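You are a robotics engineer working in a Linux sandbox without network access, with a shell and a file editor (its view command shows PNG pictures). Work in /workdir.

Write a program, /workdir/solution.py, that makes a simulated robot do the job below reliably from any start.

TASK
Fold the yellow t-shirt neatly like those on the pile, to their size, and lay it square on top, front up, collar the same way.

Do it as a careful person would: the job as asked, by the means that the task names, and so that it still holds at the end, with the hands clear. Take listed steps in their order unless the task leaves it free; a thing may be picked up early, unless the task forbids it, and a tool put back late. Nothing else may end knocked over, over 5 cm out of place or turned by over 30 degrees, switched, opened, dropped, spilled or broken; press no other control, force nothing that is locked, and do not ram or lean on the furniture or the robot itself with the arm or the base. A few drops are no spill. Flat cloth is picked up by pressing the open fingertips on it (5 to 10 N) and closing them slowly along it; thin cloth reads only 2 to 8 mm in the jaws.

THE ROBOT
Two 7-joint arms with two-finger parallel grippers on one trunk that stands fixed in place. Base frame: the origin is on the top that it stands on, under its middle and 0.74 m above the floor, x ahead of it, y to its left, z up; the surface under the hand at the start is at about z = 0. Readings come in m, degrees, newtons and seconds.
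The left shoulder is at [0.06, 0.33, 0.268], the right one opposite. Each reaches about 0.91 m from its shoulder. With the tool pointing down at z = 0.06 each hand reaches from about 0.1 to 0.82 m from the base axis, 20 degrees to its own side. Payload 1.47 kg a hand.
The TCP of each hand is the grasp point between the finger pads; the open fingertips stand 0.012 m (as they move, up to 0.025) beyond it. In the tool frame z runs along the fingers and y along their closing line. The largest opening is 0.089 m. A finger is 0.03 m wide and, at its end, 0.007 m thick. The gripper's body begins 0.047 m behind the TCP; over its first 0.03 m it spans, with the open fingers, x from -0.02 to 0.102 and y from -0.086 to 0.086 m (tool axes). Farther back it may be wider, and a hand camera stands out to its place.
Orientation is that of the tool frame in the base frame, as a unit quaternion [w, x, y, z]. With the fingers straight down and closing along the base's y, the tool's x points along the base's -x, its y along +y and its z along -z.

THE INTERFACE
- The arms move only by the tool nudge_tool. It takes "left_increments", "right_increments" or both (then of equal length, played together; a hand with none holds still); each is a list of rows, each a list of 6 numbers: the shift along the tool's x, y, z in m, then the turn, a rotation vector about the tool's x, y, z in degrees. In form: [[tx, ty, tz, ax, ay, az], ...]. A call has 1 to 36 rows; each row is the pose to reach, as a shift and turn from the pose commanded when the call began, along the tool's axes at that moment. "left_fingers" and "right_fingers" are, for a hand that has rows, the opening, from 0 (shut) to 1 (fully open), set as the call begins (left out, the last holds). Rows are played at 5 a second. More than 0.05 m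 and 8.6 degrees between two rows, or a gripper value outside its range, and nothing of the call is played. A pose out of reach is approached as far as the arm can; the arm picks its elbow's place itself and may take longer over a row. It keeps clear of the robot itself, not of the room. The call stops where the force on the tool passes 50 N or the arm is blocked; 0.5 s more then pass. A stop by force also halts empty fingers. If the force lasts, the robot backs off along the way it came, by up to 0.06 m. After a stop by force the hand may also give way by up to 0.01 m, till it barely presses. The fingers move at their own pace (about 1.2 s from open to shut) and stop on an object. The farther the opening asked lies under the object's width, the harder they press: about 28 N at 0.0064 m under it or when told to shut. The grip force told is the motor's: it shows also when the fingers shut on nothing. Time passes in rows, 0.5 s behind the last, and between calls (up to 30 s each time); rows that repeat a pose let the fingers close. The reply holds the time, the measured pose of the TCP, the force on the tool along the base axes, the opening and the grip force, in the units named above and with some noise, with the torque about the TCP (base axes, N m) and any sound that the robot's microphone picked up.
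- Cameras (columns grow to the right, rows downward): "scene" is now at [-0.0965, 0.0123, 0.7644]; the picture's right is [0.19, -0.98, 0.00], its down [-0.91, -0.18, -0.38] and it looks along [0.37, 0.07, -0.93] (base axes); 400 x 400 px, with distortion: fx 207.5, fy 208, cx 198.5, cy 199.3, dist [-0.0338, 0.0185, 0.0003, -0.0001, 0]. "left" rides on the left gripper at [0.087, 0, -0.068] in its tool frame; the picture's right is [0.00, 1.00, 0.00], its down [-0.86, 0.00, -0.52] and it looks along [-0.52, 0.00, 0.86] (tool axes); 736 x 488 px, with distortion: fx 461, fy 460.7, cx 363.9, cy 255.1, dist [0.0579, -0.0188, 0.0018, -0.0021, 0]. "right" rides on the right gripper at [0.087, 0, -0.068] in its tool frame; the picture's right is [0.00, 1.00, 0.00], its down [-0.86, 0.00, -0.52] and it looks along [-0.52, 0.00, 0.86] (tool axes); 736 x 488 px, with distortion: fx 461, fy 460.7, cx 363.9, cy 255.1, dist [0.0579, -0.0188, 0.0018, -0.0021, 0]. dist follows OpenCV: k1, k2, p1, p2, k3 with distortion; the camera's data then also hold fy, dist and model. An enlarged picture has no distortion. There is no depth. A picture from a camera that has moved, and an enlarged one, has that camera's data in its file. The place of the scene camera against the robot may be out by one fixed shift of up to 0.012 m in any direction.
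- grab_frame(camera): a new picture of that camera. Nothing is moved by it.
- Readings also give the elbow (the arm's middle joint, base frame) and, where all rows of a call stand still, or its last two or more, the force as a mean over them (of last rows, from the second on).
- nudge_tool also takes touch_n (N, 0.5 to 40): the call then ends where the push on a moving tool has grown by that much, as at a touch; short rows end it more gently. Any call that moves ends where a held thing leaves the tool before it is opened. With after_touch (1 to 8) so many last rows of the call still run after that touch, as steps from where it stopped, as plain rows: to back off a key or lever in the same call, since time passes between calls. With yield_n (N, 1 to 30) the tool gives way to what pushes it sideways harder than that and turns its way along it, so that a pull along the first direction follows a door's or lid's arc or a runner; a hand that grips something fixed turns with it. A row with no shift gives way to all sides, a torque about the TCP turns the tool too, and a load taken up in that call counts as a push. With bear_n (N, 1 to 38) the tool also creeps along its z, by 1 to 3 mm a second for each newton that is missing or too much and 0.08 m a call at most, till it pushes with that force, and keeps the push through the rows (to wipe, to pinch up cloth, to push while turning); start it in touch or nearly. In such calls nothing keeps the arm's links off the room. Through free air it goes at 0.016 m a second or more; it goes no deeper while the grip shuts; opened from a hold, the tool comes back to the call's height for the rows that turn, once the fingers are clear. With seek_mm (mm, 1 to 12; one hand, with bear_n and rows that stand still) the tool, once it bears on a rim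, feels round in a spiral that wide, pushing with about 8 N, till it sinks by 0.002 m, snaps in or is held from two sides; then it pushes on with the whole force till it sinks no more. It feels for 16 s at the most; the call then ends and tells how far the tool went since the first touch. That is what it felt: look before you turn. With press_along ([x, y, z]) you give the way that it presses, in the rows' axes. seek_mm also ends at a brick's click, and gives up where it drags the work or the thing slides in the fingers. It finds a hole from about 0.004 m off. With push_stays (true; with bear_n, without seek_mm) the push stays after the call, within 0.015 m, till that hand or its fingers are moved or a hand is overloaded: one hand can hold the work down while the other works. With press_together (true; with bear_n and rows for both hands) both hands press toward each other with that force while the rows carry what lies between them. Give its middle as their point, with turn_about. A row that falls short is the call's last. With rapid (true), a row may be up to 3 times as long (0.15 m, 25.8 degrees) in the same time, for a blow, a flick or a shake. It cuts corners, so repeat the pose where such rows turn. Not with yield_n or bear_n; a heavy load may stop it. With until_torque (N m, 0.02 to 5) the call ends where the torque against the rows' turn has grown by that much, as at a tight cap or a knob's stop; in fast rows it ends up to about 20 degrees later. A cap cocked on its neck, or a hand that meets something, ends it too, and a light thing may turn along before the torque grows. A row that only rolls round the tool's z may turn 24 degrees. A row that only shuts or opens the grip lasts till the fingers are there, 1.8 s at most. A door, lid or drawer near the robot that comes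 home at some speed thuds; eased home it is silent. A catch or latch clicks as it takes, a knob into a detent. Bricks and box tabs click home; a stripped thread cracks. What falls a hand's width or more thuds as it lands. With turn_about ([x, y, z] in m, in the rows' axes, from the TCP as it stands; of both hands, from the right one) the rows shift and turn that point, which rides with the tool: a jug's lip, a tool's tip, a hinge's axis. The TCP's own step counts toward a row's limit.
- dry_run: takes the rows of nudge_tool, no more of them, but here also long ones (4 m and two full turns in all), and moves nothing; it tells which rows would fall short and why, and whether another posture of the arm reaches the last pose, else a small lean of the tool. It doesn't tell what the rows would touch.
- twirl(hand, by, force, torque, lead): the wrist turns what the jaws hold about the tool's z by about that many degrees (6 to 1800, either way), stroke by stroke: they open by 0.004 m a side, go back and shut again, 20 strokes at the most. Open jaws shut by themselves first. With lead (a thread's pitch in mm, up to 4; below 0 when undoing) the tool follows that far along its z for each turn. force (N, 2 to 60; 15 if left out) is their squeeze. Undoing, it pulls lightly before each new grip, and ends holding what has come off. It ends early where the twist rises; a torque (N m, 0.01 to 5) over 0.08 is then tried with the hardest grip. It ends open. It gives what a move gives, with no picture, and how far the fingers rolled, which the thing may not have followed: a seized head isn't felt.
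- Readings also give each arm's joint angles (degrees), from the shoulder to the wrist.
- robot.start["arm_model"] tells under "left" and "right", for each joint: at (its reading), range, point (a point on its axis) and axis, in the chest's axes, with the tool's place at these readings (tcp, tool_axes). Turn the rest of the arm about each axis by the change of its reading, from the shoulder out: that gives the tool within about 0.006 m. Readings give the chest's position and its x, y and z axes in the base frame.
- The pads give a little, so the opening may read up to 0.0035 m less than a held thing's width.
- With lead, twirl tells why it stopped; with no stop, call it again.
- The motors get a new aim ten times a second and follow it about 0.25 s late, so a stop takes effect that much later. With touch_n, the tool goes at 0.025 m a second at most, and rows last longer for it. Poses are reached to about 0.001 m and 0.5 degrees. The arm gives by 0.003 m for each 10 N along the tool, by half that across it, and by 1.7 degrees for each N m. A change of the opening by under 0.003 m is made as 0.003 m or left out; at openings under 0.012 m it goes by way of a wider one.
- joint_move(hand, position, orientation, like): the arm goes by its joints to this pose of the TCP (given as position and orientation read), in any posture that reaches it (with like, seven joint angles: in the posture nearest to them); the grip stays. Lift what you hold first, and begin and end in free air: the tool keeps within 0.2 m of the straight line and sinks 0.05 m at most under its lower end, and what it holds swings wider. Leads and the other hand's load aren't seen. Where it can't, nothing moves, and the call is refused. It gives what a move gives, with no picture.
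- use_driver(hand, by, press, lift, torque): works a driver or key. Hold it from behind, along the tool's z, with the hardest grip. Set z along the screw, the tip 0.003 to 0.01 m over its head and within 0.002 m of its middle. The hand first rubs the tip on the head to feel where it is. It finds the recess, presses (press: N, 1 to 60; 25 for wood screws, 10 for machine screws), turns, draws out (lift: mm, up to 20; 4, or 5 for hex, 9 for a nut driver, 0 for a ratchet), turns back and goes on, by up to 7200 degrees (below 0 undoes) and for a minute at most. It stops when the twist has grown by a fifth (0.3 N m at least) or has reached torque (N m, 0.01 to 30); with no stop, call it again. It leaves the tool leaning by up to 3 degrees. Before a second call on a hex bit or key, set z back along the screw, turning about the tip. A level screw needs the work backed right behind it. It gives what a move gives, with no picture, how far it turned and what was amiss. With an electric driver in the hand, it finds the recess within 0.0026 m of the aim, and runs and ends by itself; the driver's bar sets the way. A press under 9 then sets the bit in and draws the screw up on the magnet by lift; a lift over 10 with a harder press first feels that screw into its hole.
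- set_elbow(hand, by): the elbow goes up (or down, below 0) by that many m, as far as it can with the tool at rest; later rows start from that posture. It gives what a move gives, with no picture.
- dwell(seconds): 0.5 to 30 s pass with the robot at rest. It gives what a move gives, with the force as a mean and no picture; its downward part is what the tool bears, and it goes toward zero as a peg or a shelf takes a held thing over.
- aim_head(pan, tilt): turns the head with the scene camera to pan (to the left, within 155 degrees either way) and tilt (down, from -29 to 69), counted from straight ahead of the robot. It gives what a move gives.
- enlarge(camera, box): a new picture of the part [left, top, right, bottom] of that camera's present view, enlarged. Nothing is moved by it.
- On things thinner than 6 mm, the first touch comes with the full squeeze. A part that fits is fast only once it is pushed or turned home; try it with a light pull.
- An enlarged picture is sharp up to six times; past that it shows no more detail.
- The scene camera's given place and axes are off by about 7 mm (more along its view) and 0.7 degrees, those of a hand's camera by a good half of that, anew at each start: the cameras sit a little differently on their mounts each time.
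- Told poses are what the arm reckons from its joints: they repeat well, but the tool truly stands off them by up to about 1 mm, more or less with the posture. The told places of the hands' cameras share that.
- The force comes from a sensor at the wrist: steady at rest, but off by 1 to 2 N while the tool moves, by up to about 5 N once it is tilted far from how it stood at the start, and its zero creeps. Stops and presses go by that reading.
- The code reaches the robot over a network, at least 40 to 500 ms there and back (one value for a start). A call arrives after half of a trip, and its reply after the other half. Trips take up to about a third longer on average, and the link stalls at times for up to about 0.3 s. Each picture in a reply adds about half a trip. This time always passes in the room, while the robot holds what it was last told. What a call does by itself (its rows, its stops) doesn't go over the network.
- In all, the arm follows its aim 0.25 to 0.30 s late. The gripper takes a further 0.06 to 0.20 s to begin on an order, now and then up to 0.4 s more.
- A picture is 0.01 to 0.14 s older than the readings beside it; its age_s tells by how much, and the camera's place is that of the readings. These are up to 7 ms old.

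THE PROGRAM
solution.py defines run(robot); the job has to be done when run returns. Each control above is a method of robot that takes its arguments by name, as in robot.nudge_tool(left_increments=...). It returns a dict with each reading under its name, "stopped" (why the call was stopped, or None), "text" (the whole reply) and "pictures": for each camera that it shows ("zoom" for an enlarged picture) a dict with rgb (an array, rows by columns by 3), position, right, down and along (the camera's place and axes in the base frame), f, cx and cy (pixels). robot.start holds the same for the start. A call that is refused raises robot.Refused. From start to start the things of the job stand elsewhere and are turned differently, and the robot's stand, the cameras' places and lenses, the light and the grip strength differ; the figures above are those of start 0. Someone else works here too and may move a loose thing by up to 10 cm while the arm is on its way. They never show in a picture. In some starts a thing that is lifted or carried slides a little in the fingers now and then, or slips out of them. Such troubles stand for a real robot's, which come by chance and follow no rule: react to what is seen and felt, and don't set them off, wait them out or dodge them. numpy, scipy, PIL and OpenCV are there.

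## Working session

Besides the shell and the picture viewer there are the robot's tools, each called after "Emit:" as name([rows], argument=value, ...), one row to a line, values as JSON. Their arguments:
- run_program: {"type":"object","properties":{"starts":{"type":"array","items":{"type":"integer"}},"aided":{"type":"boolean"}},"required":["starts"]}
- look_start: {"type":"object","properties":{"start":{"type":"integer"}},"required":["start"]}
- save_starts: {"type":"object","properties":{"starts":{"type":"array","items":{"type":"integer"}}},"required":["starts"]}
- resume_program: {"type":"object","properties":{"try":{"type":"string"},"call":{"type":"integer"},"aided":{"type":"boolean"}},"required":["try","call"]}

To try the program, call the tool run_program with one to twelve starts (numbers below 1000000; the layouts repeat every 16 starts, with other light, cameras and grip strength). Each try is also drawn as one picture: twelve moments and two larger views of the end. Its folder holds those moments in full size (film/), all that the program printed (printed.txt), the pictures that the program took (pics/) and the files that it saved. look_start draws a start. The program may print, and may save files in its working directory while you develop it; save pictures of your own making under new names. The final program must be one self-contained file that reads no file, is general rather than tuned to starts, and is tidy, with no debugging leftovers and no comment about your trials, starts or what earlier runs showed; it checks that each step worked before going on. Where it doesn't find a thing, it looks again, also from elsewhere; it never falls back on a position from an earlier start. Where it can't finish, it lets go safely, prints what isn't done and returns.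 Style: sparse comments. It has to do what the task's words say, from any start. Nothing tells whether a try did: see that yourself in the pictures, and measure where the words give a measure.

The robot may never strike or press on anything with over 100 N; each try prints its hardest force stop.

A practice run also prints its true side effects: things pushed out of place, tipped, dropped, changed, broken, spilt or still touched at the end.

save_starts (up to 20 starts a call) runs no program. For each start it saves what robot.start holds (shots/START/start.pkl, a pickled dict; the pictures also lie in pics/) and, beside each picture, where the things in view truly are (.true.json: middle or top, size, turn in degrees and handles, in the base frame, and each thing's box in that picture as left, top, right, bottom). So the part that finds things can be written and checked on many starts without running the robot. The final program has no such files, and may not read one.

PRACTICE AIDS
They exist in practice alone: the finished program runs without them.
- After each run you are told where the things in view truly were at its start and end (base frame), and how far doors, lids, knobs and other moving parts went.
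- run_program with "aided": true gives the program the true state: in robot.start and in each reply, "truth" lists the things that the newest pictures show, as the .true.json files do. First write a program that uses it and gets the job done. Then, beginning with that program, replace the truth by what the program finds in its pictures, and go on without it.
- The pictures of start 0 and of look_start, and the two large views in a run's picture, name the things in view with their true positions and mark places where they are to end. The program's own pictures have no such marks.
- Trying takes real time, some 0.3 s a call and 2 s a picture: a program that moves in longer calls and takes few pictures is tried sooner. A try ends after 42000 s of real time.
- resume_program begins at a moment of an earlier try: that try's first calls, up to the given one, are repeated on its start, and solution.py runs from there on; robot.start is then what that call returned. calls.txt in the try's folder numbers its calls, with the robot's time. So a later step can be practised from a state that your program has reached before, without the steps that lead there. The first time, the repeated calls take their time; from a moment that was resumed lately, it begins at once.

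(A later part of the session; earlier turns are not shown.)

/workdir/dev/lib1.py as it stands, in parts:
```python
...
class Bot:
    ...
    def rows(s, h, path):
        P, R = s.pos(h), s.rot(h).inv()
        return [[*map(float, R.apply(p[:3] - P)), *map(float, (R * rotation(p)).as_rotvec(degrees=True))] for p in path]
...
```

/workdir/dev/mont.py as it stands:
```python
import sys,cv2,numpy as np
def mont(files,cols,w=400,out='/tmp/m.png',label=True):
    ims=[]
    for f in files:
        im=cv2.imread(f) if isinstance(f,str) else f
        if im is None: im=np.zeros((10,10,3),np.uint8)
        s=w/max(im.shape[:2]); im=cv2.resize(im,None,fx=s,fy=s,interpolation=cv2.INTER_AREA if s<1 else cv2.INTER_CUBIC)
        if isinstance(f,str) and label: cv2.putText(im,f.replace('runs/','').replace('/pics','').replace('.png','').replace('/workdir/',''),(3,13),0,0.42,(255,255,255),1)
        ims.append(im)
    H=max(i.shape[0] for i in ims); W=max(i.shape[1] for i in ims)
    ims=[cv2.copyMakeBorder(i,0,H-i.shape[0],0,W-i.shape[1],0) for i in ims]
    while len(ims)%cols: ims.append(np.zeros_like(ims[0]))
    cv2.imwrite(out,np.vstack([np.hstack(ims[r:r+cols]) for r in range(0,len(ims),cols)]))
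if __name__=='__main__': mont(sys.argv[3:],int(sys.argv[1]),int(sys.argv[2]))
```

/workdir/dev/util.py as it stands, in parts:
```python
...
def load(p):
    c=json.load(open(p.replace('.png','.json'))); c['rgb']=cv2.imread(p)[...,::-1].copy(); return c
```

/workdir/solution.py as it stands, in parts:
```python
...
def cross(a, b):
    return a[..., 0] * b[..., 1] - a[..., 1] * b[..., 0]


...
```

View /tmp/m.png

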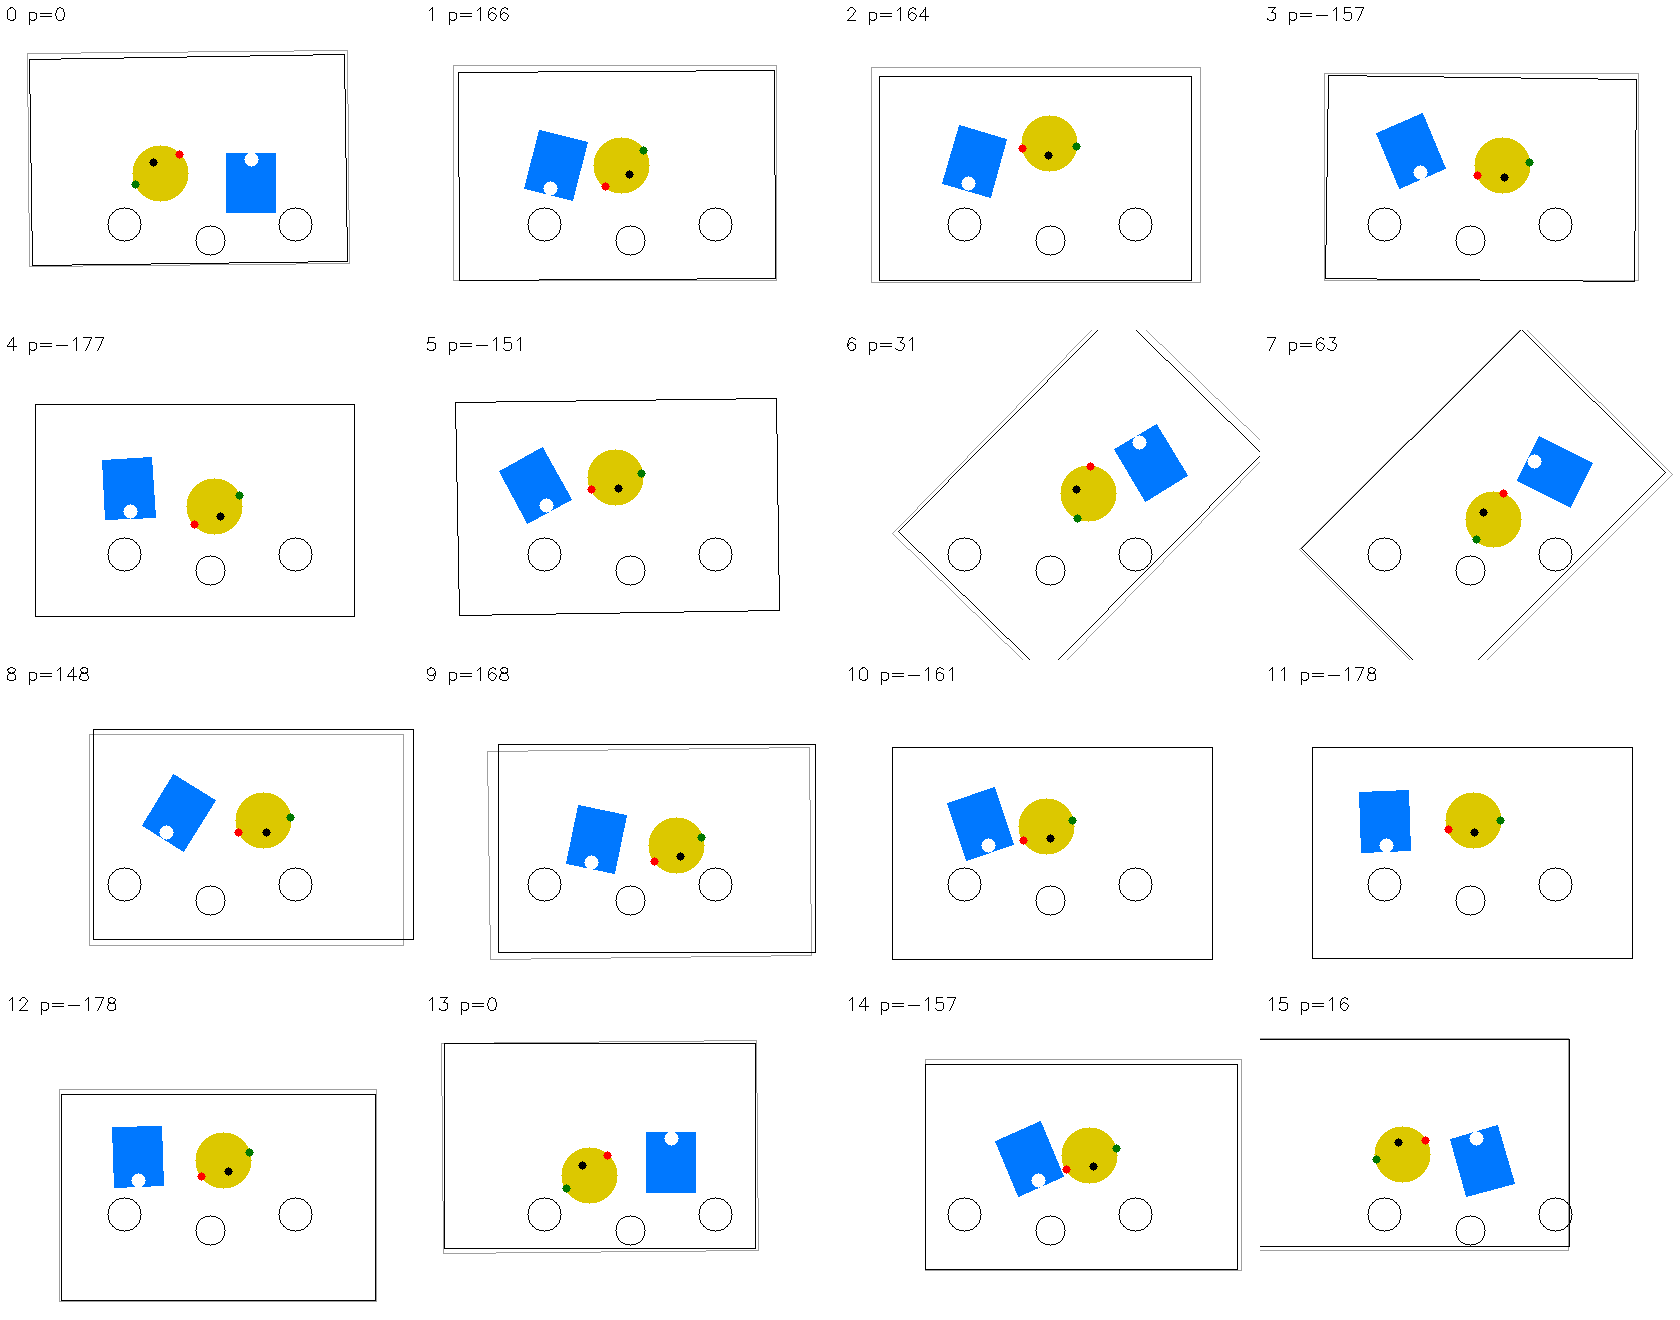

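```bash
cd /workdir; cat dev/e3.py | head -60; head -c 5000 runs/005_start0/printed.txt; for n in 4 5 11; do head -12 runs/006_start$n/printed.txt | cut -c1-150; done
```

```text
def run(robot):
    b = Bot(robot)
    b.show("start")
    for h in HANDS:
        try:
            b.jump(h, pose([0.40, SIDE[h] * 0.3], 0.3, 0))
        except robot.Refused as e:
            print("refused", e)
        b.show("jump")
    def T(tag, g):
        o = b.dry(g)
        print("DRY", tag, "|", o["text"].replace("\n", " | ")[:420], [k for k in o if k != "text"] if tag == "first" else "")
    T("first", {"left": pose([0.35, 0.1], 0.03), "right": pose([0.35, -0.1], 0.03)})
    for hl, hr in ((0, 0), (90, -90), (-90, 90), (45, -45)):
        for d in (0.1, 0.13, 0.16, 0.19, 0.22, 0.26, 0.3):
            T(f"pair {hl} {hr} d={d}", {"left": [pose([0.38, 0.25], 0.1, hl), pose([0.38, d / 2], 0.03, hl)], "right": [pose([0.38, -0.25], 0.1, hr), pose([0.38, -d / 2], 0.03, hr)]})
    for d in (0.08, 0.11, 0.14, 0.17, 0.2):
        T(f"lean d={d}", {"left": [pose([0.38, 0.25], 0.1, 90), pose([0.38, d / 2], 0.03, 90, (0, -20))], "right": [pose([0.38, -0.25], 0.1, -90), pose([0.38, -d / 2], 0.03, -90, (0, 20))]})
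    for d in (0.16, 0.2, 0.25, 0.3):
        T(f"fore-aft d={d}", {"left": [pose([0.38 + d / 2, 0.25], 0.1, 0), pose([0.38 + d / 2, 0], 0.03, 0)], "right": [pose([0.38 - d / 2, -0.25], 0.1, 0), pose([0.38 - d / 2, 0], 0.03, 0)]})
    for xy in ([0.3, -0.33], [0.26, -0.33], [0.22, -0.33], [0.18, -0.33], [0.2, -0.2], [0.15, -0.15], [0.15, 0], [0.11, 0], [0.14, 0.1], [0.75, -0.33], [0.8, -0.33], [0.4, 0.2], [0.4, 0.3], [0.25, 0.3], [0.2, -0.5]):
        T(f"reach {xy}", {"left": [pose([0.3, 0.6], 0.3, 0)] * 2, "right": [pose(xy, 0.2, 0.8 * angle(xy - BASE['right'])), pose(xy, 0.025, 0.8 * angle(xy - BASE['right']))]})
    for xy, z in (([0.4, -0.1], 0.5), ([0.4, -0.1], 0.55), ([0.4, -0.1], 0.6), ([0.5, -0.1], 0.5), ([0.55, -0.1], 0.45), ([0.25, -0.15], 0.55), ([0.25, -0.3], 0.5), ([0.17, -0.1], 0.5)):
        T(f"high {xy} {z}", {"right": [pose(xy, z, 0)]})
    b.go({"left": pose([0.3, 0.2], 0.2, 60), "right": pose([0.3, -0.2], 0.2, -60)}); b.show()
    b.go({"left": pose([0.5, 0.0], 0.2, 0), "right": pose([0.3, -0.4], 0.2, -60)}); b.show()
    b.go({"left": pose([0.4, 0.3], 0.5, 0), "right": pose([0.4, -0.1], 0.5, 0)}); b.show()
start t=0.0 real=0 None 
   l [0.379, 0.522, 0.356, 180.0, -0.115, 0.0] F[0.0, 0.0, 0.0] w0.0887 g0.2 q[-64, -23, 26, 115, 10, 85, 139] 
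   r [0.388, 0.055, 0.321, 180.0, 0.0, 0.0] F[0.0, 0.0, 0.0] w0.0887 g0.1 q[45, 5, 4, 95, 0, 79, -130]
jump t=3.5 real=15 None 
   l [0.4, 0.3, 0.3, -0.115, 0.0, 0.229] F[-0.3, 0.2, -0.2] w0.0887 g0.1 q[4, -27, 0, 130, 0, 76, 5] 
   r [0.388, 0.055, 0.321, 180.0, 0.0, 0.0] F[0.1, 0.2, 0.0] w0.0887 g0.0 q[45, 5, 4, 95, 0, 79, -130]
jump t=7.1 real=34 None 
   l [0.4, 0.3, 0.3, 0.0, 0.0, 0.115] F[-0.3, 0.2, -0.2] w0.0887 g0.0 q[4, -26, 0, 130, 0, 76, 5] 
   r [0.4, -0.301, 0.3, 0.0, 0.229, 0.229] F[0.3, 0.0, 0.0] w0.0887 g0.0 q[5, -27, 0, 130, 0, 76, 5]
DRY first | every row is in reach ['stopped', 'every row is in reach', 'pictures']
DRY pair 0 0 d=0.1 | every row is in reach 
DRY pair 0 0 d=0.13 | every row is in reach 
DRY pair 0 0 d=0.16 | every row is in reach 
DRY pair 0 0 d=0.19 | every row is in reach 
DRY pair 0 0 d=0.22 | every row is in reach 
DRY pair 0 0 d=0.26 | every row is in reach 
DRY pair 0 0 d=0.3 | every row is in reach 
DRY pair 90 -90 d=0.1 | every row is in reach 
DRY pair 90 -90 d=0.13 | every row is in reach 
DRY pair 90 -90 d=0.16 | every row is in reach 
DRY pair 90 -90 d=0.19 | every row is in reach 
DRY pair 90 -90 d=0.22 | every row is in reach 
DRY pair 90 -90 d=0.26 | every row is in reach 
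DRY pair 90 -90 d=0.3 | every row is in reach 
DRY pair -90 90 d=0.1 | every row is in reach 
DRY pair -90 90 d=0.13 | every row is in reach 
DRY pair -90 90 d=0.16 | every row is in reach 
DRY pair -90 90 d=0.19 | every row is in reach 
DRY pair -90 90 d=0.22 | every row is in reach 
DRY pair -90 90 d=0.26 | every row is in reach 
DRY pair -90 90 d=0.3 | every row is in reach 
DRY pair 45 -45 d=0.1 | every row is in reach 
DRY pair 45 -45 d=0.13 | every row is in reach 
DRY pair 45 -45 d=0.16 | every row is in reach 
DRY pair 45 -45 d=0.19 | every row is in reach 
DRY pair 45 -45 d=0.22 | every row is in reach 
DRY pair 45 -45 d=0.26 | every row is in reach 
DRY pair 45 -45 d=0.3 | every row is in reach 
DRY lean d=0.08 | every row is in reach 
DRY lean d=0.11 | every row is in reach 
DRY lean d=0.14 | every row is in reach 
DRY lean d=0.17 | every row is in reach 
DRY lean d=0.2 | every row is in reach 
DRY fore-aft d=0.16 | every row is in reach 
DRY fore-aft d=0.2 | every row is in reach 
DRY fore-aft d=0.25 | every row is in reach 
DRY fore-aft d=0.3 | every row is in reach 
DRY reach [0.3, -0.33] | every row is in reach 
DRY reach [0.26, -0.33] | every row is in reach 
DRY reach [0.22, -0.33] | right hand would fall short: row 2 (row 2: joint 2, 4 at its end (1 is at the shoulder); short by 0.04 m and 0.0 degrees; another posture of the arm reaches the last pose) 
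DRY reach [0.18, -0.33] | right hand would fall short: row 1, 2 (row 1: the arm would meet the robot's body; short by 0.006 m and 0.0 degrees; no clear posture reaches the last pose from here; it does with the tool turned by [-11.0, 11.0, 0.0] degrees about the base axes) 
DRY reach [0.2, -0.2] | every row is in reach 
DRY reach [0.15, -0.15] | every row is in reach 
DRY reach [0.15, 0] | every row is in reach 
DRY reach [0.11, 0] | every row is in reach 
DRY reach [0.14, 0.1] | every row is in reach 
DRY reach [0.75, -0.33] | every row is in reach 
DRY reach [0.8, -0.33] | right hand would fall short: row 1, 2 (row 1: the arm is stretched; short by 0.046 m and 0.0 degrees; no clear posture reaches the last pose from here; it does with the tool turned by [21.0, -21.0, 0.0] degrees about the base axes) 
DRY reach [0.4, 0.2] | every row is in reach 
DRY reach [0.4, 0.3] | right hand would fall short: row 1, 2 (row 1: the arm is stretched; short by 0.021 m and 2.0 degrees; no clear posture reaches the last pose from here; it does with the tool turned by [30.0, 2.0, 0.0] degrees about the base axes) 
DRY reach [0.25, 0.3] | every row is in reach 
DRY reach [0.2, -0.5] | every row is in reach 
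DRY high [0.4, -0.1] 0.5 | every row is in reach 
DRY high [0.4, -0.1] 0.55 | every row is in reach 
DRY high [0.4, -0.1] 0.6 | right hand would fall short: row 1 (row 1: the arm is stretched; short by 0.024 m and 0.0 degrees; no clear posture reaches the last pose from here; it does with the tool turned by [30.0, 0.0, 0.0] degrees about the base axes) 
DRY high [0.5, -0.1] 0.5 | every row is in reach 
DRY high [0.55, -0.1] 0.45 | every row is in reach 
DRY high [0.25, -0.15] 0.55 | every row is in reach 
DRY high [0.25, -0.3] 0.5 | every row is in reach 
DRY high [0.17, -0.1] 0.5 | every row is in reach 
 t=21.6 real=110 None 
   l [0.3, 0.2, 0.2, 60.101, 0.256, 0.016] F[0.0, 0.1, 0.1] w0.0887 g0.0 q[1, -43, 24, 154, 17, 66, 72] 
   r [0.3, -0.2, 0.2, -60.101, 0.026, -0.412] F[0.0, -0.2, 0.0] w0.0887 g0.0 q[2, -42, 23, 154, 16, 66, 73]
 t=23.9 real=121 None 
   l [0.5, -0.0, 0.199, -0.115, -0.229, 0.229] F[-0.5, -0.1, 0.3] w0.0887 g0.2 q[7, 19, 34, 100, -12, 64, 45] 
   r [0.3, -0.4, 0.2, -59.845, -0.199,wall 17:55:32
dir 122.21961725677292 {'left': array([0.18395089, 0.05001204]), 'right': array([ 0.28034332, -0.10294038])} {'left': np.float64(83.87900931371058), '
down t=13.3 real=67 None 
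   l [0.184, 0.049, 0.03, 84.0, -0.068, 0.247] F[-0.3, 0.3, 1.1] w0.0452 g0.4 q[-11, -30, 88, 157, 55, 37, 111] 
   r [0.28, -0.103, 0.031, -57.742, -0.111, -0.201] F[0.1, 0.0, 0.3] w0.0452 g0.1 q[-11, -5, 60, 160, 12, 23, 94]
press t=15.2 real=180 None 
   l [0.186, 0.048, 0.027, 84.324, 0.292, -0.664] F[1.1, 0.9, 12.2] w0.0449 g3.3 q[-13, -29, 89, 158, 56, 35, 110] 
   r [0.283, -0.101, 0.025, -57.742, 0.066, 0.356] F[0.0, 0.8, 13.3] w0.0472 g3.4 q[-14, -2, 61, 159, 6, 21, 98]
shut t=21.2 real=546 None 
   l [0.187, 0.047, 0.029, 84.409, 0.616, -0.679] F[1.8, 0.4, 16.6] w0.0085 g23.2 q[-12, -29, 89, 157, 56, 36, 110] 
   r [0.287, -0.098, 0.027, -57.742, 0.819, 1.249] F[2.4, 0.9, 19.1] w0.0072 g10.7 q[-14, -3, 61, 159, 8, 20, 97]
lifted t=25.0 real=802 None 
wall 17:56:18
dir 107.90987770549427 {'left': array([0.31541258, 0.13829   ]), 'right': array([ 0.37114039, -0.03414497])} {'left': np.float64(107.90987770549427), 
down t=12.0 real=71 None 
   l [0.315, 0.137, 0.032, 108.072, -0.186, 0.135] F[-1.4, 1.6, 8.0] w0.0304 g0.9 q[-29, -7, 70, 159, 16, 24, 133] 
   r [0.37, -0.034, 0.03, -72.181, -0.203, -0.278] F[0.1, -0.1, 0.6] w0.0296 g0.0 q[-2, 19, 44, 136, -26, 32, 135]
press t=13.2 real=132 None 
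   l [0.321, 0.134, 0.028, 107.819, 0.951, -0.835] F[0.3, -0.3, 21.2] w0.0319 g4.5 q[-34, -4, 73, 159, 11, 20, 136] 
   r [0.374, -0.034, 0.028, -72.021, 0.32, 0.051] F[-1.1, -1.0, 9.5] w0.0304 g1.7 q[-1, 20, 43, 136, -27, 31, 135]
shut t=18.8 real=504 None 
   l [0.324, 0.134, 0.03, 107.912, 0.725, -0.953] F[-2.6, 7.1, 37.7] w0.0049 g17.2 q[-34, -4, 73, 158, 11, 21, 136] 
   r [0.374, -0.034, 0.028, -72.021, 0.362, 0.303] F[0.4, 0.1, 7.7] w0.0027 g10.6 q[-1, 20, 43, 136, -27, 31, 134]
lifted t=22.0 real=688 None 
wall 17:55:35
dir 99.55130108392532 {'left': array([0.27855545, 0.06510487]), 'right': array([ 0.306, -0.098])} {'left': np.float64(99.52481523086202), 'right': np.
down t=12.9 real=105 None 
   l [0.278, 0.064, 0.03, 99.817, -0.498, 0.12] F[-0.8, 0.9, 5.7] w0.0456 g1.0 q[-46, -11, 101, 153, 25, 26, 131] 
   r [0.306, -0.098, 0.029, -80.345, -0.162, -0.014] F[-0.5, -0.1, 2.0] w0.0449 g0.0 q[-24, 1, 67, 155, -4, 23, 126]
press t=14.4 real=197 None 
   l [0.281, 0.062, 0.026, 99.655, 1.273, -0.624] F[0.9, 1.8, 18.7] w0.0480 g5.0 q[-50, -11, 106, 154, 27, 23, 130] 
   r [0.309, -0.096, 0.026, -80.345, 0.134, 0.337] F[-2.5, -2.9, 19.2] w0.0473 g4.5 q[-23, 4, 65, 155, -9, 22, 130]
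shut t=17.6 real=403 None 
   l [0.284, 0.062, 0.03, 99.332, 0.638, -0.843] F[-0.5, 3.8, 32.3] w0.0076 g19.8 q[-49, -11, 103, 153, 26, 25, 130] 
   r [0.311, -0.093, 0.028, -80.345, 0.518, 0.613] F[-1.5, -0.7, 23.8] w0.0036 g21.2 q[-23, 4, 65, 155, -10, 22, 131]
lifted t=21.7 real=632 None 
```

```bash
cd /workdir; python3 dev/mont.py 2 800 runs/008_start2/film/06_15s.png runs/008_start6/film/06_15s.png runs/008_start0/film/06_15s.png runs/006_start2/film/0[5]*.png; ls runs/008_start2/film
```

```text
00_0s.png
01_0s.png
02_6s.png
03_6s.png
04_6s.png
05_8s.png
06_8s.png
07_13s.png
08_13s.png
09_13s.png
10_17s.png
11_17s.png[ WARN:0@0.013] global loadsave.cpp:275 findDecoder imread_('runs/008_start2/film/06_15s.png'): can't open/read file: check file path/integrity
[ WARN:0@0.035] global loadsave.cpp:275 findDecoder imread_('runs/008_start6/film/06_15s.png'): can't open/read file: check file path/integrity
[ WARN:0@0.048] global loadsave.cpp:275 findDecoder imread_('runs/008_start0/film/06_15s.png'): can't open/read file: check file path/integrity
```

View /tmp/m.png

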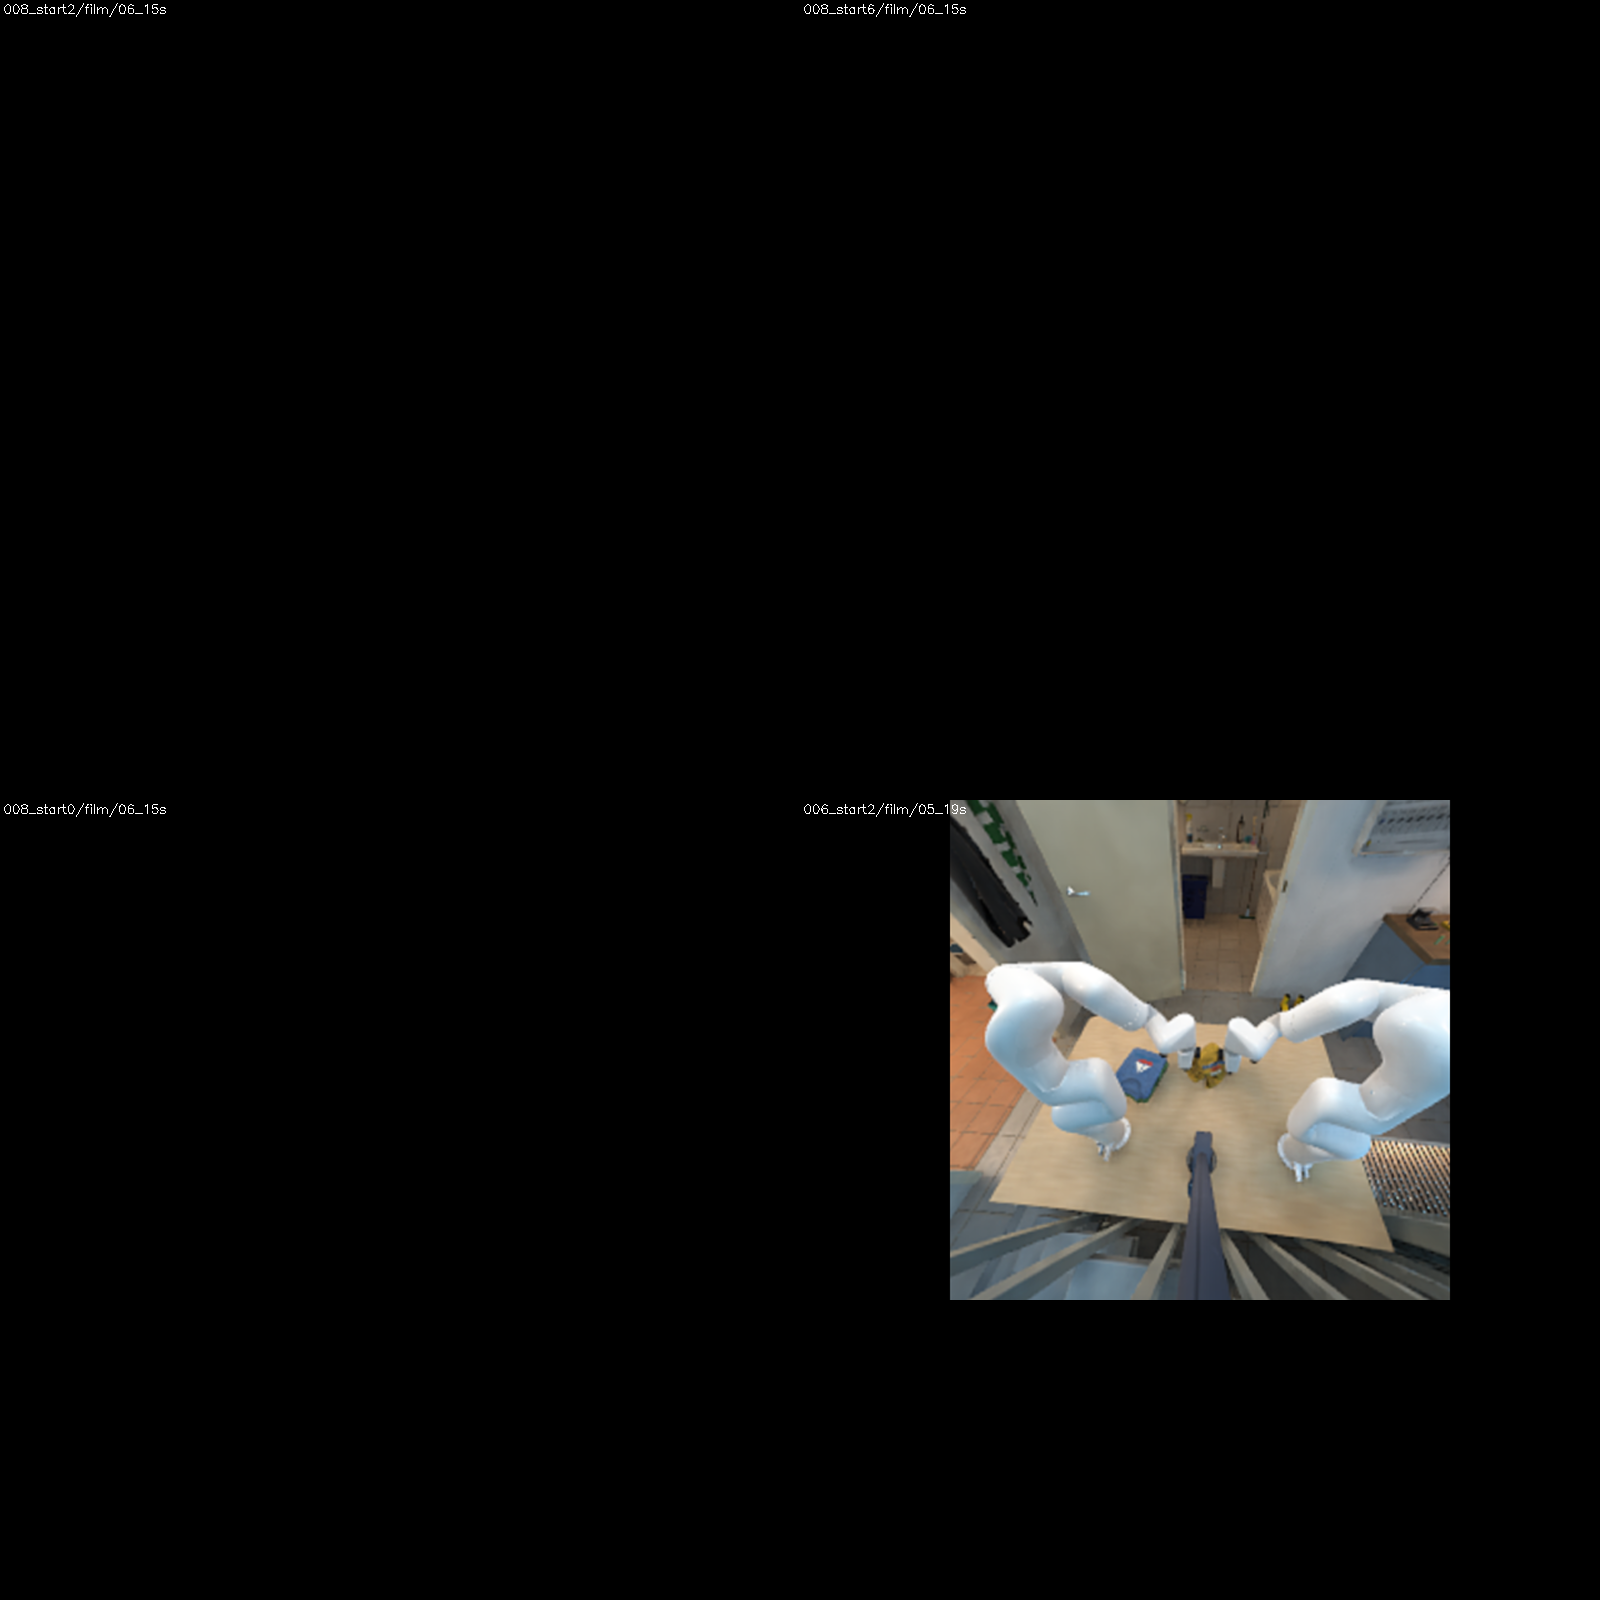

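```bash
cd /workdir/dev
cat > p1.py <<'EOF'
"""Spread the yellow t-shirt face down, fold its sides in, and fold it in half onto the pile."""
import itertools

import cv2
import numpy as np
from scipy import ndimage, optimize
from scipy.spatial.transform import Rotation

HANDS = ("left", "right")
SIDE = {"left": 1, "right": -1}
BASE = {"left": np.array([0.06, 0.33]), "right": np.array([0.06, -0.33])}
SHOULDER_Z = 0.268
UPPER_ARM, FOREARM = 0.298, 0.351
TIP = 0.0243            # fingertips beyond the TCP, with the jaws nearly shut
WRIST = 0.271           # fingertips to the wrist, along the tool
WRIST_OFFSET = 0.076
MAX_TWIST = 160.0       # of the hand against the arm's direction
OPEN = 0.089

# Balls that stand for the robot's shape: x, y, z and radius.
HAND_BALLS = np.array([[0, 0, -0.02, 0.022], [0, 0.035, -0.08, 0.028], [0, -0.035, -0.08, 0.028],
                       [0, 0, -0.12, 0.045], [0.082, 0, -0.1, 0.035], [0, 0, -0.19, 0.047], [0, 0, -0.27, 0.055]])
FIXED_BALLS = np.array([[0, 0, z, 0.035] for z in np.arange(0.02, 0.4, 0.06)] + [[-0.08, 0, 0.78, 0.09]]
                       + [[*base, z, r] for base in BASE.values() for z, r in ((0.04, 0.07), (0.15, 0.07), (0.26, 0.09))])


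class Trouble(Exception):
    """A step did not work."""


def unit(deg):
    return np.stack([np.cos(np.radians(deg)), np.sin(np.radians(deg))], -1)


def angle(v):
    return np.degrees(np.arctan2(v[..., 1], v[..., 0]))


def wrap(deg, period=360.0):
    return (deg + period / 2) % period - period / 2


def norm(v):
    return np.sqrt(np.sum(np.square(v), -1))


def dot(a, b):
    return np.sum(a * b, -1)


def left_of(v):
    return np.stack([-v[..., 1], v[..., 0]], -1)


def over(x):
    return np.maximum(x, 0)


def joined(*parts):
    """Joins vectors and numbers along the last axis; the first part is a vector."""
    parts = [np.asarray(part, float) for part in parts]
    shape = np.broadcast_shapes(parts[0].shape[:-1], *(part.shape for part in parts[1:]))
    return np.concatenate([np.broadcast_to(parts[0], shape + parts[0].shape[-1:]),
                           *(np.broadcast_to(part, shape)[..., None] for part in parts[1:])], -1)


def inside(polygon, points):
    """How far the points lie inside a convex polygon; negative outside."""
    edges = np.roll(polygon, -1, 0) - polygon
    normals = left_of(edges) / norm(edges)[:, None] * np.sign(dot(left_of(edges[0]), edges[1]))
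    return np.min(points @ normals.T - dot(polygon, normals), -1)


# A pose is [x, y, z of the fingertips, heading of the hand camera, lean of the fingers along x and y].

def axes(poses):
    """The tool's x, y and z axes, as rows."""
    lean = np.radians(poses[..., 4:])
    tilt = norm(lean)
    z = joined(np.sinc(tilt / np.pi)[..., None] * lean, -np.cos(tilt))
    flat = joined(unit(poses[..., 3]), 0)
    x = flat - (dot(flat, z) / (1 - z[..., 2]))[..., None] * (z - (0, 0, 1))
    return np.stack([x, np.cross(z, x), z], -2)


def azimuth(hand, xy):
    return angle(np.asarray(xy)[..., :2] - BASE[hand])


def skeleton(hand, tips, pointing):
    """Elbow and wrist from the shoulder, and by how much the arm is overstretched or the elbow swings back."""
    flange = tips - (*BASE[hand], SHOULDER_Z) - WRIST * pointing
    out = joined(flange[..., :2] / norm(flange[..., :2])[..., None], 0)
    aside = out - pointing * dot(out, pointing)[..., None]
    wrist = flange - WRIST_OFFSET * aside / norm(aside)[..., None]
    span = norm(wrist)
    rise = np.arctan2(wrist[..., 2], dot(wrist, out)) + np.arccos(
        np.clip((UPPER_ARM ** 2 + span ** 2 - FOREARM ** 2) / (2 * UPPER_ARM * span), -1, 1))
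    elbow = UPPER_ARM * joined(out[..., :2] * np.cos(rise)[..., None], np.sin(rise))
    return elbow, wrist, over(span - 0.63) + over(0.125 - span) + over(-0.145 - dot(elbow, out))


def upright(hand, tips, heading):
    """The most upright poses in reach."""
    out = unit(azimuth(hand, tips))
    tilts = np.arange(-36.0, 46.0, 3.0)
    pointing = joined(out[..., None, :] * np.sin(np.radians(tilts))[:, None], -np.cos(np.radians(tilts)))
    strain = skeleton(hand, np.asarray(tips)[..., None, :], pointing)[2]
    tilt = tilts[np.argmin(strain + 2e-4 * abs(tilts), -1)]
    return joined(tips, heading, tilt * out[..., 0], tilt * out[..., 1])


def overlap(a, b):
    """How deep two sets of balls reach into each other."""
    a, b = a[..., :, None, :], b[..., None, :, :]
    return np.max(a[..., 3] + b[..., 3] - norm(a[..., :3] - b[..., :3]), (-1, -2))


def faults(table, poses):
    """Everything that speaks against these poses of the hands, in metres."""
    found, balls = [], []
    for hand, pose in poses.items():
        frame = axes(pose)
        elbow, wrist, strain = skeleton(hand, pose[..., :3], frame[..., 2, :])
        grip = joined(pose[..., None, :3] + HAND_BALLS[:, :3] @ frame, HAND_BALLS[:, 3])
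        links = np.stack([elbow * 0.5] + [elbow + t * (wrist - elbow) for t in (0, 0.25, 0.5, 0.75, 1)], -2)
        balls.append(np.concatenate([grip, joined(links + (*BASE[hand], SHOULDER_Z), 0.06)], -2))
        twist = abs(pose[..., 3] - angle(wrist))
        beyond = np.max(grip[..., 3] - inside(table, grip[..., :2]), -1)
        found += [strain, over(overlap(grip, FIXED_BALLS) + 0.015), 0.003 * over(twist - MAX_TWIST), 0.3 * over(beyond)]
    if len(balls) == 2:
        found.append(over(overlap(*balls) + 0.02))
    return np.stack(found, -1)
EOF
cat > t8.py <<'EOF'
import pickle,time
exec(open('p1.py').read())
np.set_printoptions(precision=3,suppress=True,linewidth=200)
L=pickle.load(open('layouts.pkl','rb'))
p=np.array([.3,.2,.1,40,20,-15.]); R=Rotation.from_rotvec([p[5],-p[4],0],degrees=True)*Rotation.from_euler("xz",[180,p[3]],degrees=True); print(abs(R.as_matrix().T-axes(p)).max())
def orient(table,way,wanted,level):
    K=len(wanted['left'])
    def poses(x): return {h:np.hstack([way[h],x.reshape(2,K,3)[i]]) for i,h in enumerate(HANDS)}
    def res(x):
        P=poses(x); r=[faults(table,P).ravel()*1000]
        for h in HANDS:
            off=P[h][:,3]-wanted[h]
            r+=[0.1*off,0.1*P[h][:,4:].ravel(),5*level*dot(P[h][:,4:],left_of(unit(P[h][:,3]))),0.2*np.diff(off),0.2*np.diff(P[h][:,4:],axis=0).ravel()]
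        return np.concatenate(r)
    x0=np.array([upright(h,way[h],wanted[h])[:,3:] for h in HANDS]).ravel()
    r=optimize.least_squares(res,x0,max_nfev=30,ftol=1e-3)
    return poses(r.x)
for n,l in L.items():
    e=unit(l['p']); S=lambda s:l['pile']+e*(0.115-s)
    keys=[(0.03,.45),(.13,.33),(.24,.22),(.13,.16),(.03,.06)]
    turn=wrap(l['p'],180)
    way={h:np.array([[*(S(s)+SIDE[h]*.07*unit(turn+90)),z] for s,z in keys]) for h in HANDS}
    wanted={h:np.full(5,turn+90*SIDE[h]) for h in HANDS}
    t=time.time();P=orient(l['table'],way,wanted,np.zeros(5))
    print(n,int(turn),'%.1fs'%(time.time()-t),faults(l['table'],P).max(0)*1000)
    for h in HANDS: print('    ',[tuple(int(v) for v in (P[h][k,3]-wanted[h][k],*P[h][k,4:])) for k in range(5)])
EOF
python3 t8.py
```

```text
2.220446049250313e-16
0 0 0.4s [0.    0.    0.268 0.    0.    5.311 0.    0.    0.328]
     [(-4, 5, -6), (-7, 4, -7), (-15, 1, -12), (-7, 4, -7), (-4, 5, -6)]
     [(-6, -13, -15), (-7, -16, -20), (-8, -24, -29), (-7, -16, -20), (-6, -13, -15)]
1 -14 0.6s [0.056 0.    0.    0.    0.056 0.    0.121 0.    0.   ]
     [(0, -10, -2), (0, -7, -2), (0, -7, -1), (0, -8, -2), (0, -12, -3)]
     [(17, -5, 12), (12, -4, 7), (11, -4, 5), (12, -5, 4), (17, -7, 4)]
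2 -16 0.4s [0.015 0.    0.    0.    0.067 0.    0.127 0.    0.   ]
     [(0, -6, -1), (0, -5, 0), (0, -5, 0), (0, -5, 0), (0, -8, -1)]
     [(18, -5, 13), (13, -3, 8), (11, -3, 5), (13, -4, 4), (18, -7, 4)]
3 23 0.6s [0.038 0.    0.    0.    0.039 0.    0.    0.    0.036]
     [(0, -5, 1), (0, -3, 0), (0, -3, 0), (0, -4, 1), (0, -7, 1)]
     [(0, 0, 1), (0, 1, 2), (0, 2, 3), (0, 1, 2), (0, 0, 1)]
4 3 0.4s [0.05  0.    0.    0.    0.064 0.    0.001 0.    0.   ]
     [(0, -9, -2), (0, -7, -2), (0, -6, -1), (0, -7, -2), (0, -11, -3)]
     [(0, 3, 11), (0, 2, 7), (0, 1, 5), (0, 1, 3), (0, 0, 2)]
5 29 0.5s [0.056 0.    0.    0.    0.215 0.    0.    0.    0.   ]
     [(0, -10, -3), (0, -7, -2), (0, -7, -2), (0, -8, -3), (0, -12, -4)]
     [(0, 8, 16), (0, 10, 18), (0, 14, 24), (0, 9, 16), (0, 7, 13)]
6 31 0.4s [0.177 0.    0.321 0.    0.    0.    0.    0.    0.   ]
     [(-19, 12, -32), (-24, 4, -22), (-32, -2, -18), (-23, -2, -12), (-19, -1, -10)]
     [(0, 0, 0), (0, 0, 0), (0, 0, 0), (0, 0, 0), (0, 0, 0)]
7 63 0.2s [0.113 0.    0.388 0.    0.    0.    0.    0.    0.   ]
     [(-46, -8, -23), (-54, -12, -22), (-60, -14, -24), (-53, -14, -18), (-46, -12, -15)]
     [(0, 0, 0), (0, 0, 0), (0, 0, 0), (0, 0, 0), (0, 0, 0)]
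8 -32 0.2s [0.   0.   0.   0.   0.   0.   0.16 0.   0.  ]
     [(0, 0, 0), (0, 0, 0), (0, 0, 0), (0, 0, 0), (0, 0, 0)]
     [(23, -12, 5), (17, -8, 4), (15, -7, 3), (17, -8, 4), (23, -12, 5)]
9 -12 0.5s [0.072 0.    0.    0.    0.    0.    0.108 0.    0.023]
     [(0, -11, 6), (0, -8, 5), (0, -7, 4), (0, -9, 5), (0, -13, 7)]
     [(15, -8, 4), (11, -6, 2), (9, -5, 2), (11, -5, 2), (15, -8, 4)]
10 19 0.5s [0.101 0.    0.    0.    0.02  0.    0.    0.    0.   ]
     [(0, -17, 3), (0, -12, 2), (0, -11, 2), (0, -13, 2), (0, -19, 3)]
     [(0, 1, 2), (0, 1, 2), (0, 1, 2), (0, 1, 2), (0, 0, 1)]
11 2 0.3s [0.056 0.    0.    0.    0.072 0.    0.016 0.    0.   ]
     [(0, -9, -4), (0, -7, -3), (0, -7, -2), (0, -8, -3), (0, -11, -4)]
     [(2, 2, 13), (1, 1, 8), (1, 1, 6), (1, 0, 4), (2, 0, 3)]
12 2 0.1s [0.098 0.    0.    0.    0.034 0.    0.019 0.    0.   ]
     [(0, -16, -1), (0, -12, -1), (0, -11, -1), (0, -13, -1), (0, -19, -1)]
     [(2, 0, 6), (2, 0, 3), (1, 0, 2), (2, 0, 1), (2, 0, 1)]
13 0 0.4s [0.    0.    0.102 0.    0.248 0.    0.    0.    0.073]
     [(-3, 0, -3), (-4, 0, -3), (-7, -2, -4), (-4, 0, -3), (-3, 0, -3)]
     [(0, -12, -8), (0, -16, -11), (0, -25, -19), (0, -16, -11), (0, -12, -8)]
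14 23 0.1s [0.    0.    0.052 0.    0.    0.    0.    0.    0.   ]
     [(-7, -7, -4), (-5, -5, -3), (-4, -4, -2), (-5, -5, -3), (-7, -7, -4)]
     [(0, 0, 0), (0, 0, 0), (0, 0, 0), (0, 0, 0), (0, 0, 0)]
15 16 0.3s [0.    0.    0.228 0.    0.106 0.    0.    0.    0.041]
     [(-7, -3, -2), (-10, -5, -3), (-16, -9, -5), (-10, -5, -3), (-7, -3, -2)]
     [(0, -7, -5), (0, -9, -6), (0, -13, -9), (0, -9, -6), (0, -7, -5)]
```

```bash
cd /workdir/dev; cat > p2.py <<'EOF'


def project(camera, points):
    turn = np.array([camera["right"], camera["down"], camera["along"]])
    x, y, z = np.moveaxis((points - np.asarray(camera["position"])) @ turn.T, -1, 0)
    x, y = x / np.maximum(z, 1e-3), y / np.maximum(z, 1e-3)
    if camera.get("dist") is not None:
        k1, k2, p1, p2, k3 = camera["dist"]
        r2 = np.minimum(x * x + y * y, 3.0)
        scale = 1 + k1 * r2 + k2 * r2 ** 2 + k3 * r2 ** 3
        x, y = (x * scale + 2 * p1 * x * y + p2 * (r2 + 2 * x * x),
                y * scale + p1 * (r2 + 2 * y * y) + 2 * p2 * x * y)
    return np.stack([camera["f"] * x + camera["cx"], camera.get("fy", camera["f"]) * y + camera["cy"]], -1)


def corrected(camera, fix):
    turn = Rotation.from_rotvec(fix[3:])
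    return {**camera, "position": camera["position"] + fix[:3],
            **{name: turn.apply(camera[name]) for name in ("right", "down", "along")}}


def sample(picture, points):
    uv = project(picture, points).astype(np.float32)
    return cv2.remap(picture["rgb"], uv[..., 0], uv[..., 1], cv2.INTER_LINEAR)


def tint(rgb):
    """Logarithms of red over green, blue over green, and green."""
    log = np.log(cv2.GaussianBlur(rgb.astype(np.float32), (0, 0), 0.7) + 4)
    return np.stack([log[..., 0] - log[..., 1], log[..., 2] - log[..., 1], log[..., 1]], -1)


def disc(radius):
    return cv2.getStructuringElement(cv2.MORPH_ELLIPSE, (2 * radius + 1,) * 2)


def opened(mask, radius):
    return cv2.morphologyEx(mask.astype(np.uint8), cv2.MORPH_OPEN, disc(radius)) > 0


def closed(mask, radius):
    return cv2.morphologyEx(mask.astype(np.uint8), cv2.MORPH_CLOSE, disc(radius)) > 0


def largest(mask):
    labels, count = ndimage.label(mask)
    return labels == 1 + np.argmax(np.bincount(labels.ravel())[1:]) if count else mask


class Grid:
    """A square raster on the table: rows run along x, columns along y."""

    def __init__(self, centre, half, cell):
        self.cell = cell
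        self.origin = np.asarray(centre, float) - half
        self.size = int(round(2 * half / cell))
        self.xy = self.origin + cell * np.moveaxis(np.indices((self.size,) * 2), 0, -1)

    def draw(self, polygon):
        mask = np.zeros((self.size,) * 2, np.uint8)
        corners = np.round((polygon - self.origin)[:, ::-1] / self.cell * 16).astype(np.int32)
        return cv2.fillPoly(mask, [corners], 1, shift=4) > 0

    def outline(self, mask):
        contours, _ = cv2.findContours(mask.astype(np.uint8), cv2.RETR_EXTERNAL, cv2.CHAIN_APPROX_NONE)
        return self.origin + self.cell * max(contours, key=len)[:, 0, ::-1]

    def read(self, values, points):
        index = np.moveaxis((points - self.origin) / self.cell, -1, 0)
        return ndimage.map_coordinates(values, index, order=1, mode="nearest")


def find_table(picture):
    """The table top's corners and its tint."""
    grid = Grid((0.25, 0.0), 1.0, 0.005)
    colour = tint(sample(picture, joined(grid.xy, 0)))
    wood = np.median(colour[np.all(abs(grid.xy - (0.32, 0)) < (0.2, 0.3), -1)], 0)
    smooth = cv2.GaussianBlur(colour, (0, 0), 1.0)
    edge = np.sqrt(sum(np.sum(g ** 2, -1) for g in np.gradient(smooth, axis=(0, 1))))
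    top = largest(opened(np.all(abs(colour - wood) < (0.08, 0.1, 0.45), -1) & (edge < 0.025), 3))
    centre, size, turn = cv2.minAreaRect(grid.xy[top].astype(np.float32))
    return cv2.boxPoints((centre, (size[0] + 0.015, size[1] + 0.015), turn)).astype(float), wood


def find_tips(picture, pose):
    """Where an edge of the shut fingertips is, where the picture shows it, and how well it matches."""
    across, along = np.meshgrid(0.0005 * np.arange(-120, 121), 0.0005 * np.arange(-150, 91))
    points = pose[:3] + joined([-0.007], across, along) @ axes(pose)
    light = sample(picture, points).max(-1).astype(np.float32)
    dark = -np.clip(light / max(np.percentile(light, 70), 1), 0.35, 0.7)
    y, z = across[90:166, 80:161], along[90:166, 80:161]
    shape = (abs(y) < 0.006) & (z < 0) | (abs(y) < 0.013) & (z < -0.0125)
    score = cv2.matchTemplate(dark.astype(np.float32), shape.astype(np.float32), cv2.TM_CCOEFF_NORMED)
    row, column = np.unravel_index(np.argmax(score), score.shape)
    return points[150, 120], points[row + 60, column + 40], score.max()


def camera_fix(sightings):
    """The shift and turn of the scene camera that explain where the fingertips were seen."""
    def errors(fix):
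        misses = [(project(corrected(picture, fix), true) - project(picture, seen)) / picture["f"] / 0.0015
                  for picture, true, seen in sightings]
        return np.concatenate([*misses, fix[:3] / 0.008, fix[3:] / 0.012])
    return optimize.least_squares(errors, np.zeros(6), x_scale=0.01, loss="soft_l1").x
EOF
cat > t9.py <<'EOF'
import pickle
exec(open('p1.py').read()+open('p2.py').read())
from mont import mont
ims=[];tints=[]
for n in [0,2,3,6,7,8,9,12,13,14,15,17]:
    D=pickle.load(open(f'../runs/008_start{n}/data.pkl','rb'))
    obs=[(z,*find_tips(z,p)) for p,z in D['tips']]
    fix=camera_fix([o[:3] for o in obs if o[3]>0.85])
    tb,wood=find_table(D['scene']); Y=D['truth']['yellow']
    g=Grid(Y['centre'][:2],0.18,0.001)
    im=sample(corrected(D['yellow'],fix),joined(g.xy,0.004)); t=tint(im)-wood
    m=ndimage.binary_fill_holes(largest(opened((t[...,1]<-0.28)&(t[...,0]>-0.1),2)))
    o=g.outline(m); d=norm(o[:,None]-o); i,j=np.unravel_index(d.argmax(),d.shape)
    v=im[...,::-1].copy(); f=lambda p:tuple(np.int32(np.round((np.array(p[:2])-g.origin)/g.cell))[::-1].tolist())
    for p in o: v[f(p)[::-1]]=(255,0,255)
    for p in (o[i],o[j]): cv2.circle(v,f(p),6,(0,0,255),1)
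    for p in Y['own_corners'][2:]: cv2.circle(v,f(p),3,(0,255,0),-1)
    for p in Y['own_corners'][:2]: cv2.circle(v,f(p),3,(255,0,0),-1)
    ims.append(v[::-1,::-1].copy())
    print(n,wood.round(2),np.percentile(t[m],[5,50,95],axis=0).round(2).tolist())
mont(ims,4,400)
EOF
python3 t9.py
```

```text
0 [ 0.14 -0.16  4.95] [[0.05, -0.72, -0.67], [0.13, -0.6, -0.25], [0.18, -0.14, -0.09]]
2 [ 0.14 -0.22  5.18] [[-0.02, -0.72, -0.86], [0.1, -0.62, -0.31], [0.15, -0.06, -0.11]]
3 [ 0.13 -0.2   5.13] [[-0.01, -0.73, -0.82], [0.09, -0.63, -0.24], [0.14, -0.18, -0.06]]
6 [ 0.09 -0.19  4.99] [[-0.04, -0.69, -0.7], [0.1, -0.57, -0.25], [0.17, 0.07, -0.08]]
7 [ 0.11 -0.17  5.01] [[-0.01, -0.71, -0.59], [0.11, -0.58, -0.19], [0.17, 0.01, -0.03]]
8 [ 0.07 -0.16  5.02] [[-0.02, -0.73, -0.82], [0.09, -0.6, -0.26], [0.15, -0.25, -0.05]]
9 [ 0.15 -0.22  5.04] [[0.01, -0.72, -0.84], [0.09, -0.62, -0.3], [0.13, -0.21, -0.07]]
12 [ 0.13 -0.21  5.19] [[0.0, -0.71, -0.78], [0.09, -0.62, -0.28], [0.13, -0.15, -0.09]]
13 [ 0.13 -0.18  5.04] [[0.04, -0.72, -0.57], [0.12, -0.6, -0.19], [0.18, -0.12, -0.04]]
14 [ 0.04 -0.16  5.17] [[-0.02, -0.7, -0.83], [0.09, -0.61, -0.25], [0.12, -0.18, -0.04]]
15 [ 0.11 -0.2   5.12] [[0.04, -0.71, -0.63], [0.12, -0.61, -0.24], [0.17, -0.25, -0.12]]
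17 [ 0.06 -0.14  5.39] [[-0.0, -0.67, -0.79], [0.08, -0.6, -0.29], [0.12, -0.19, -0.09]]
```

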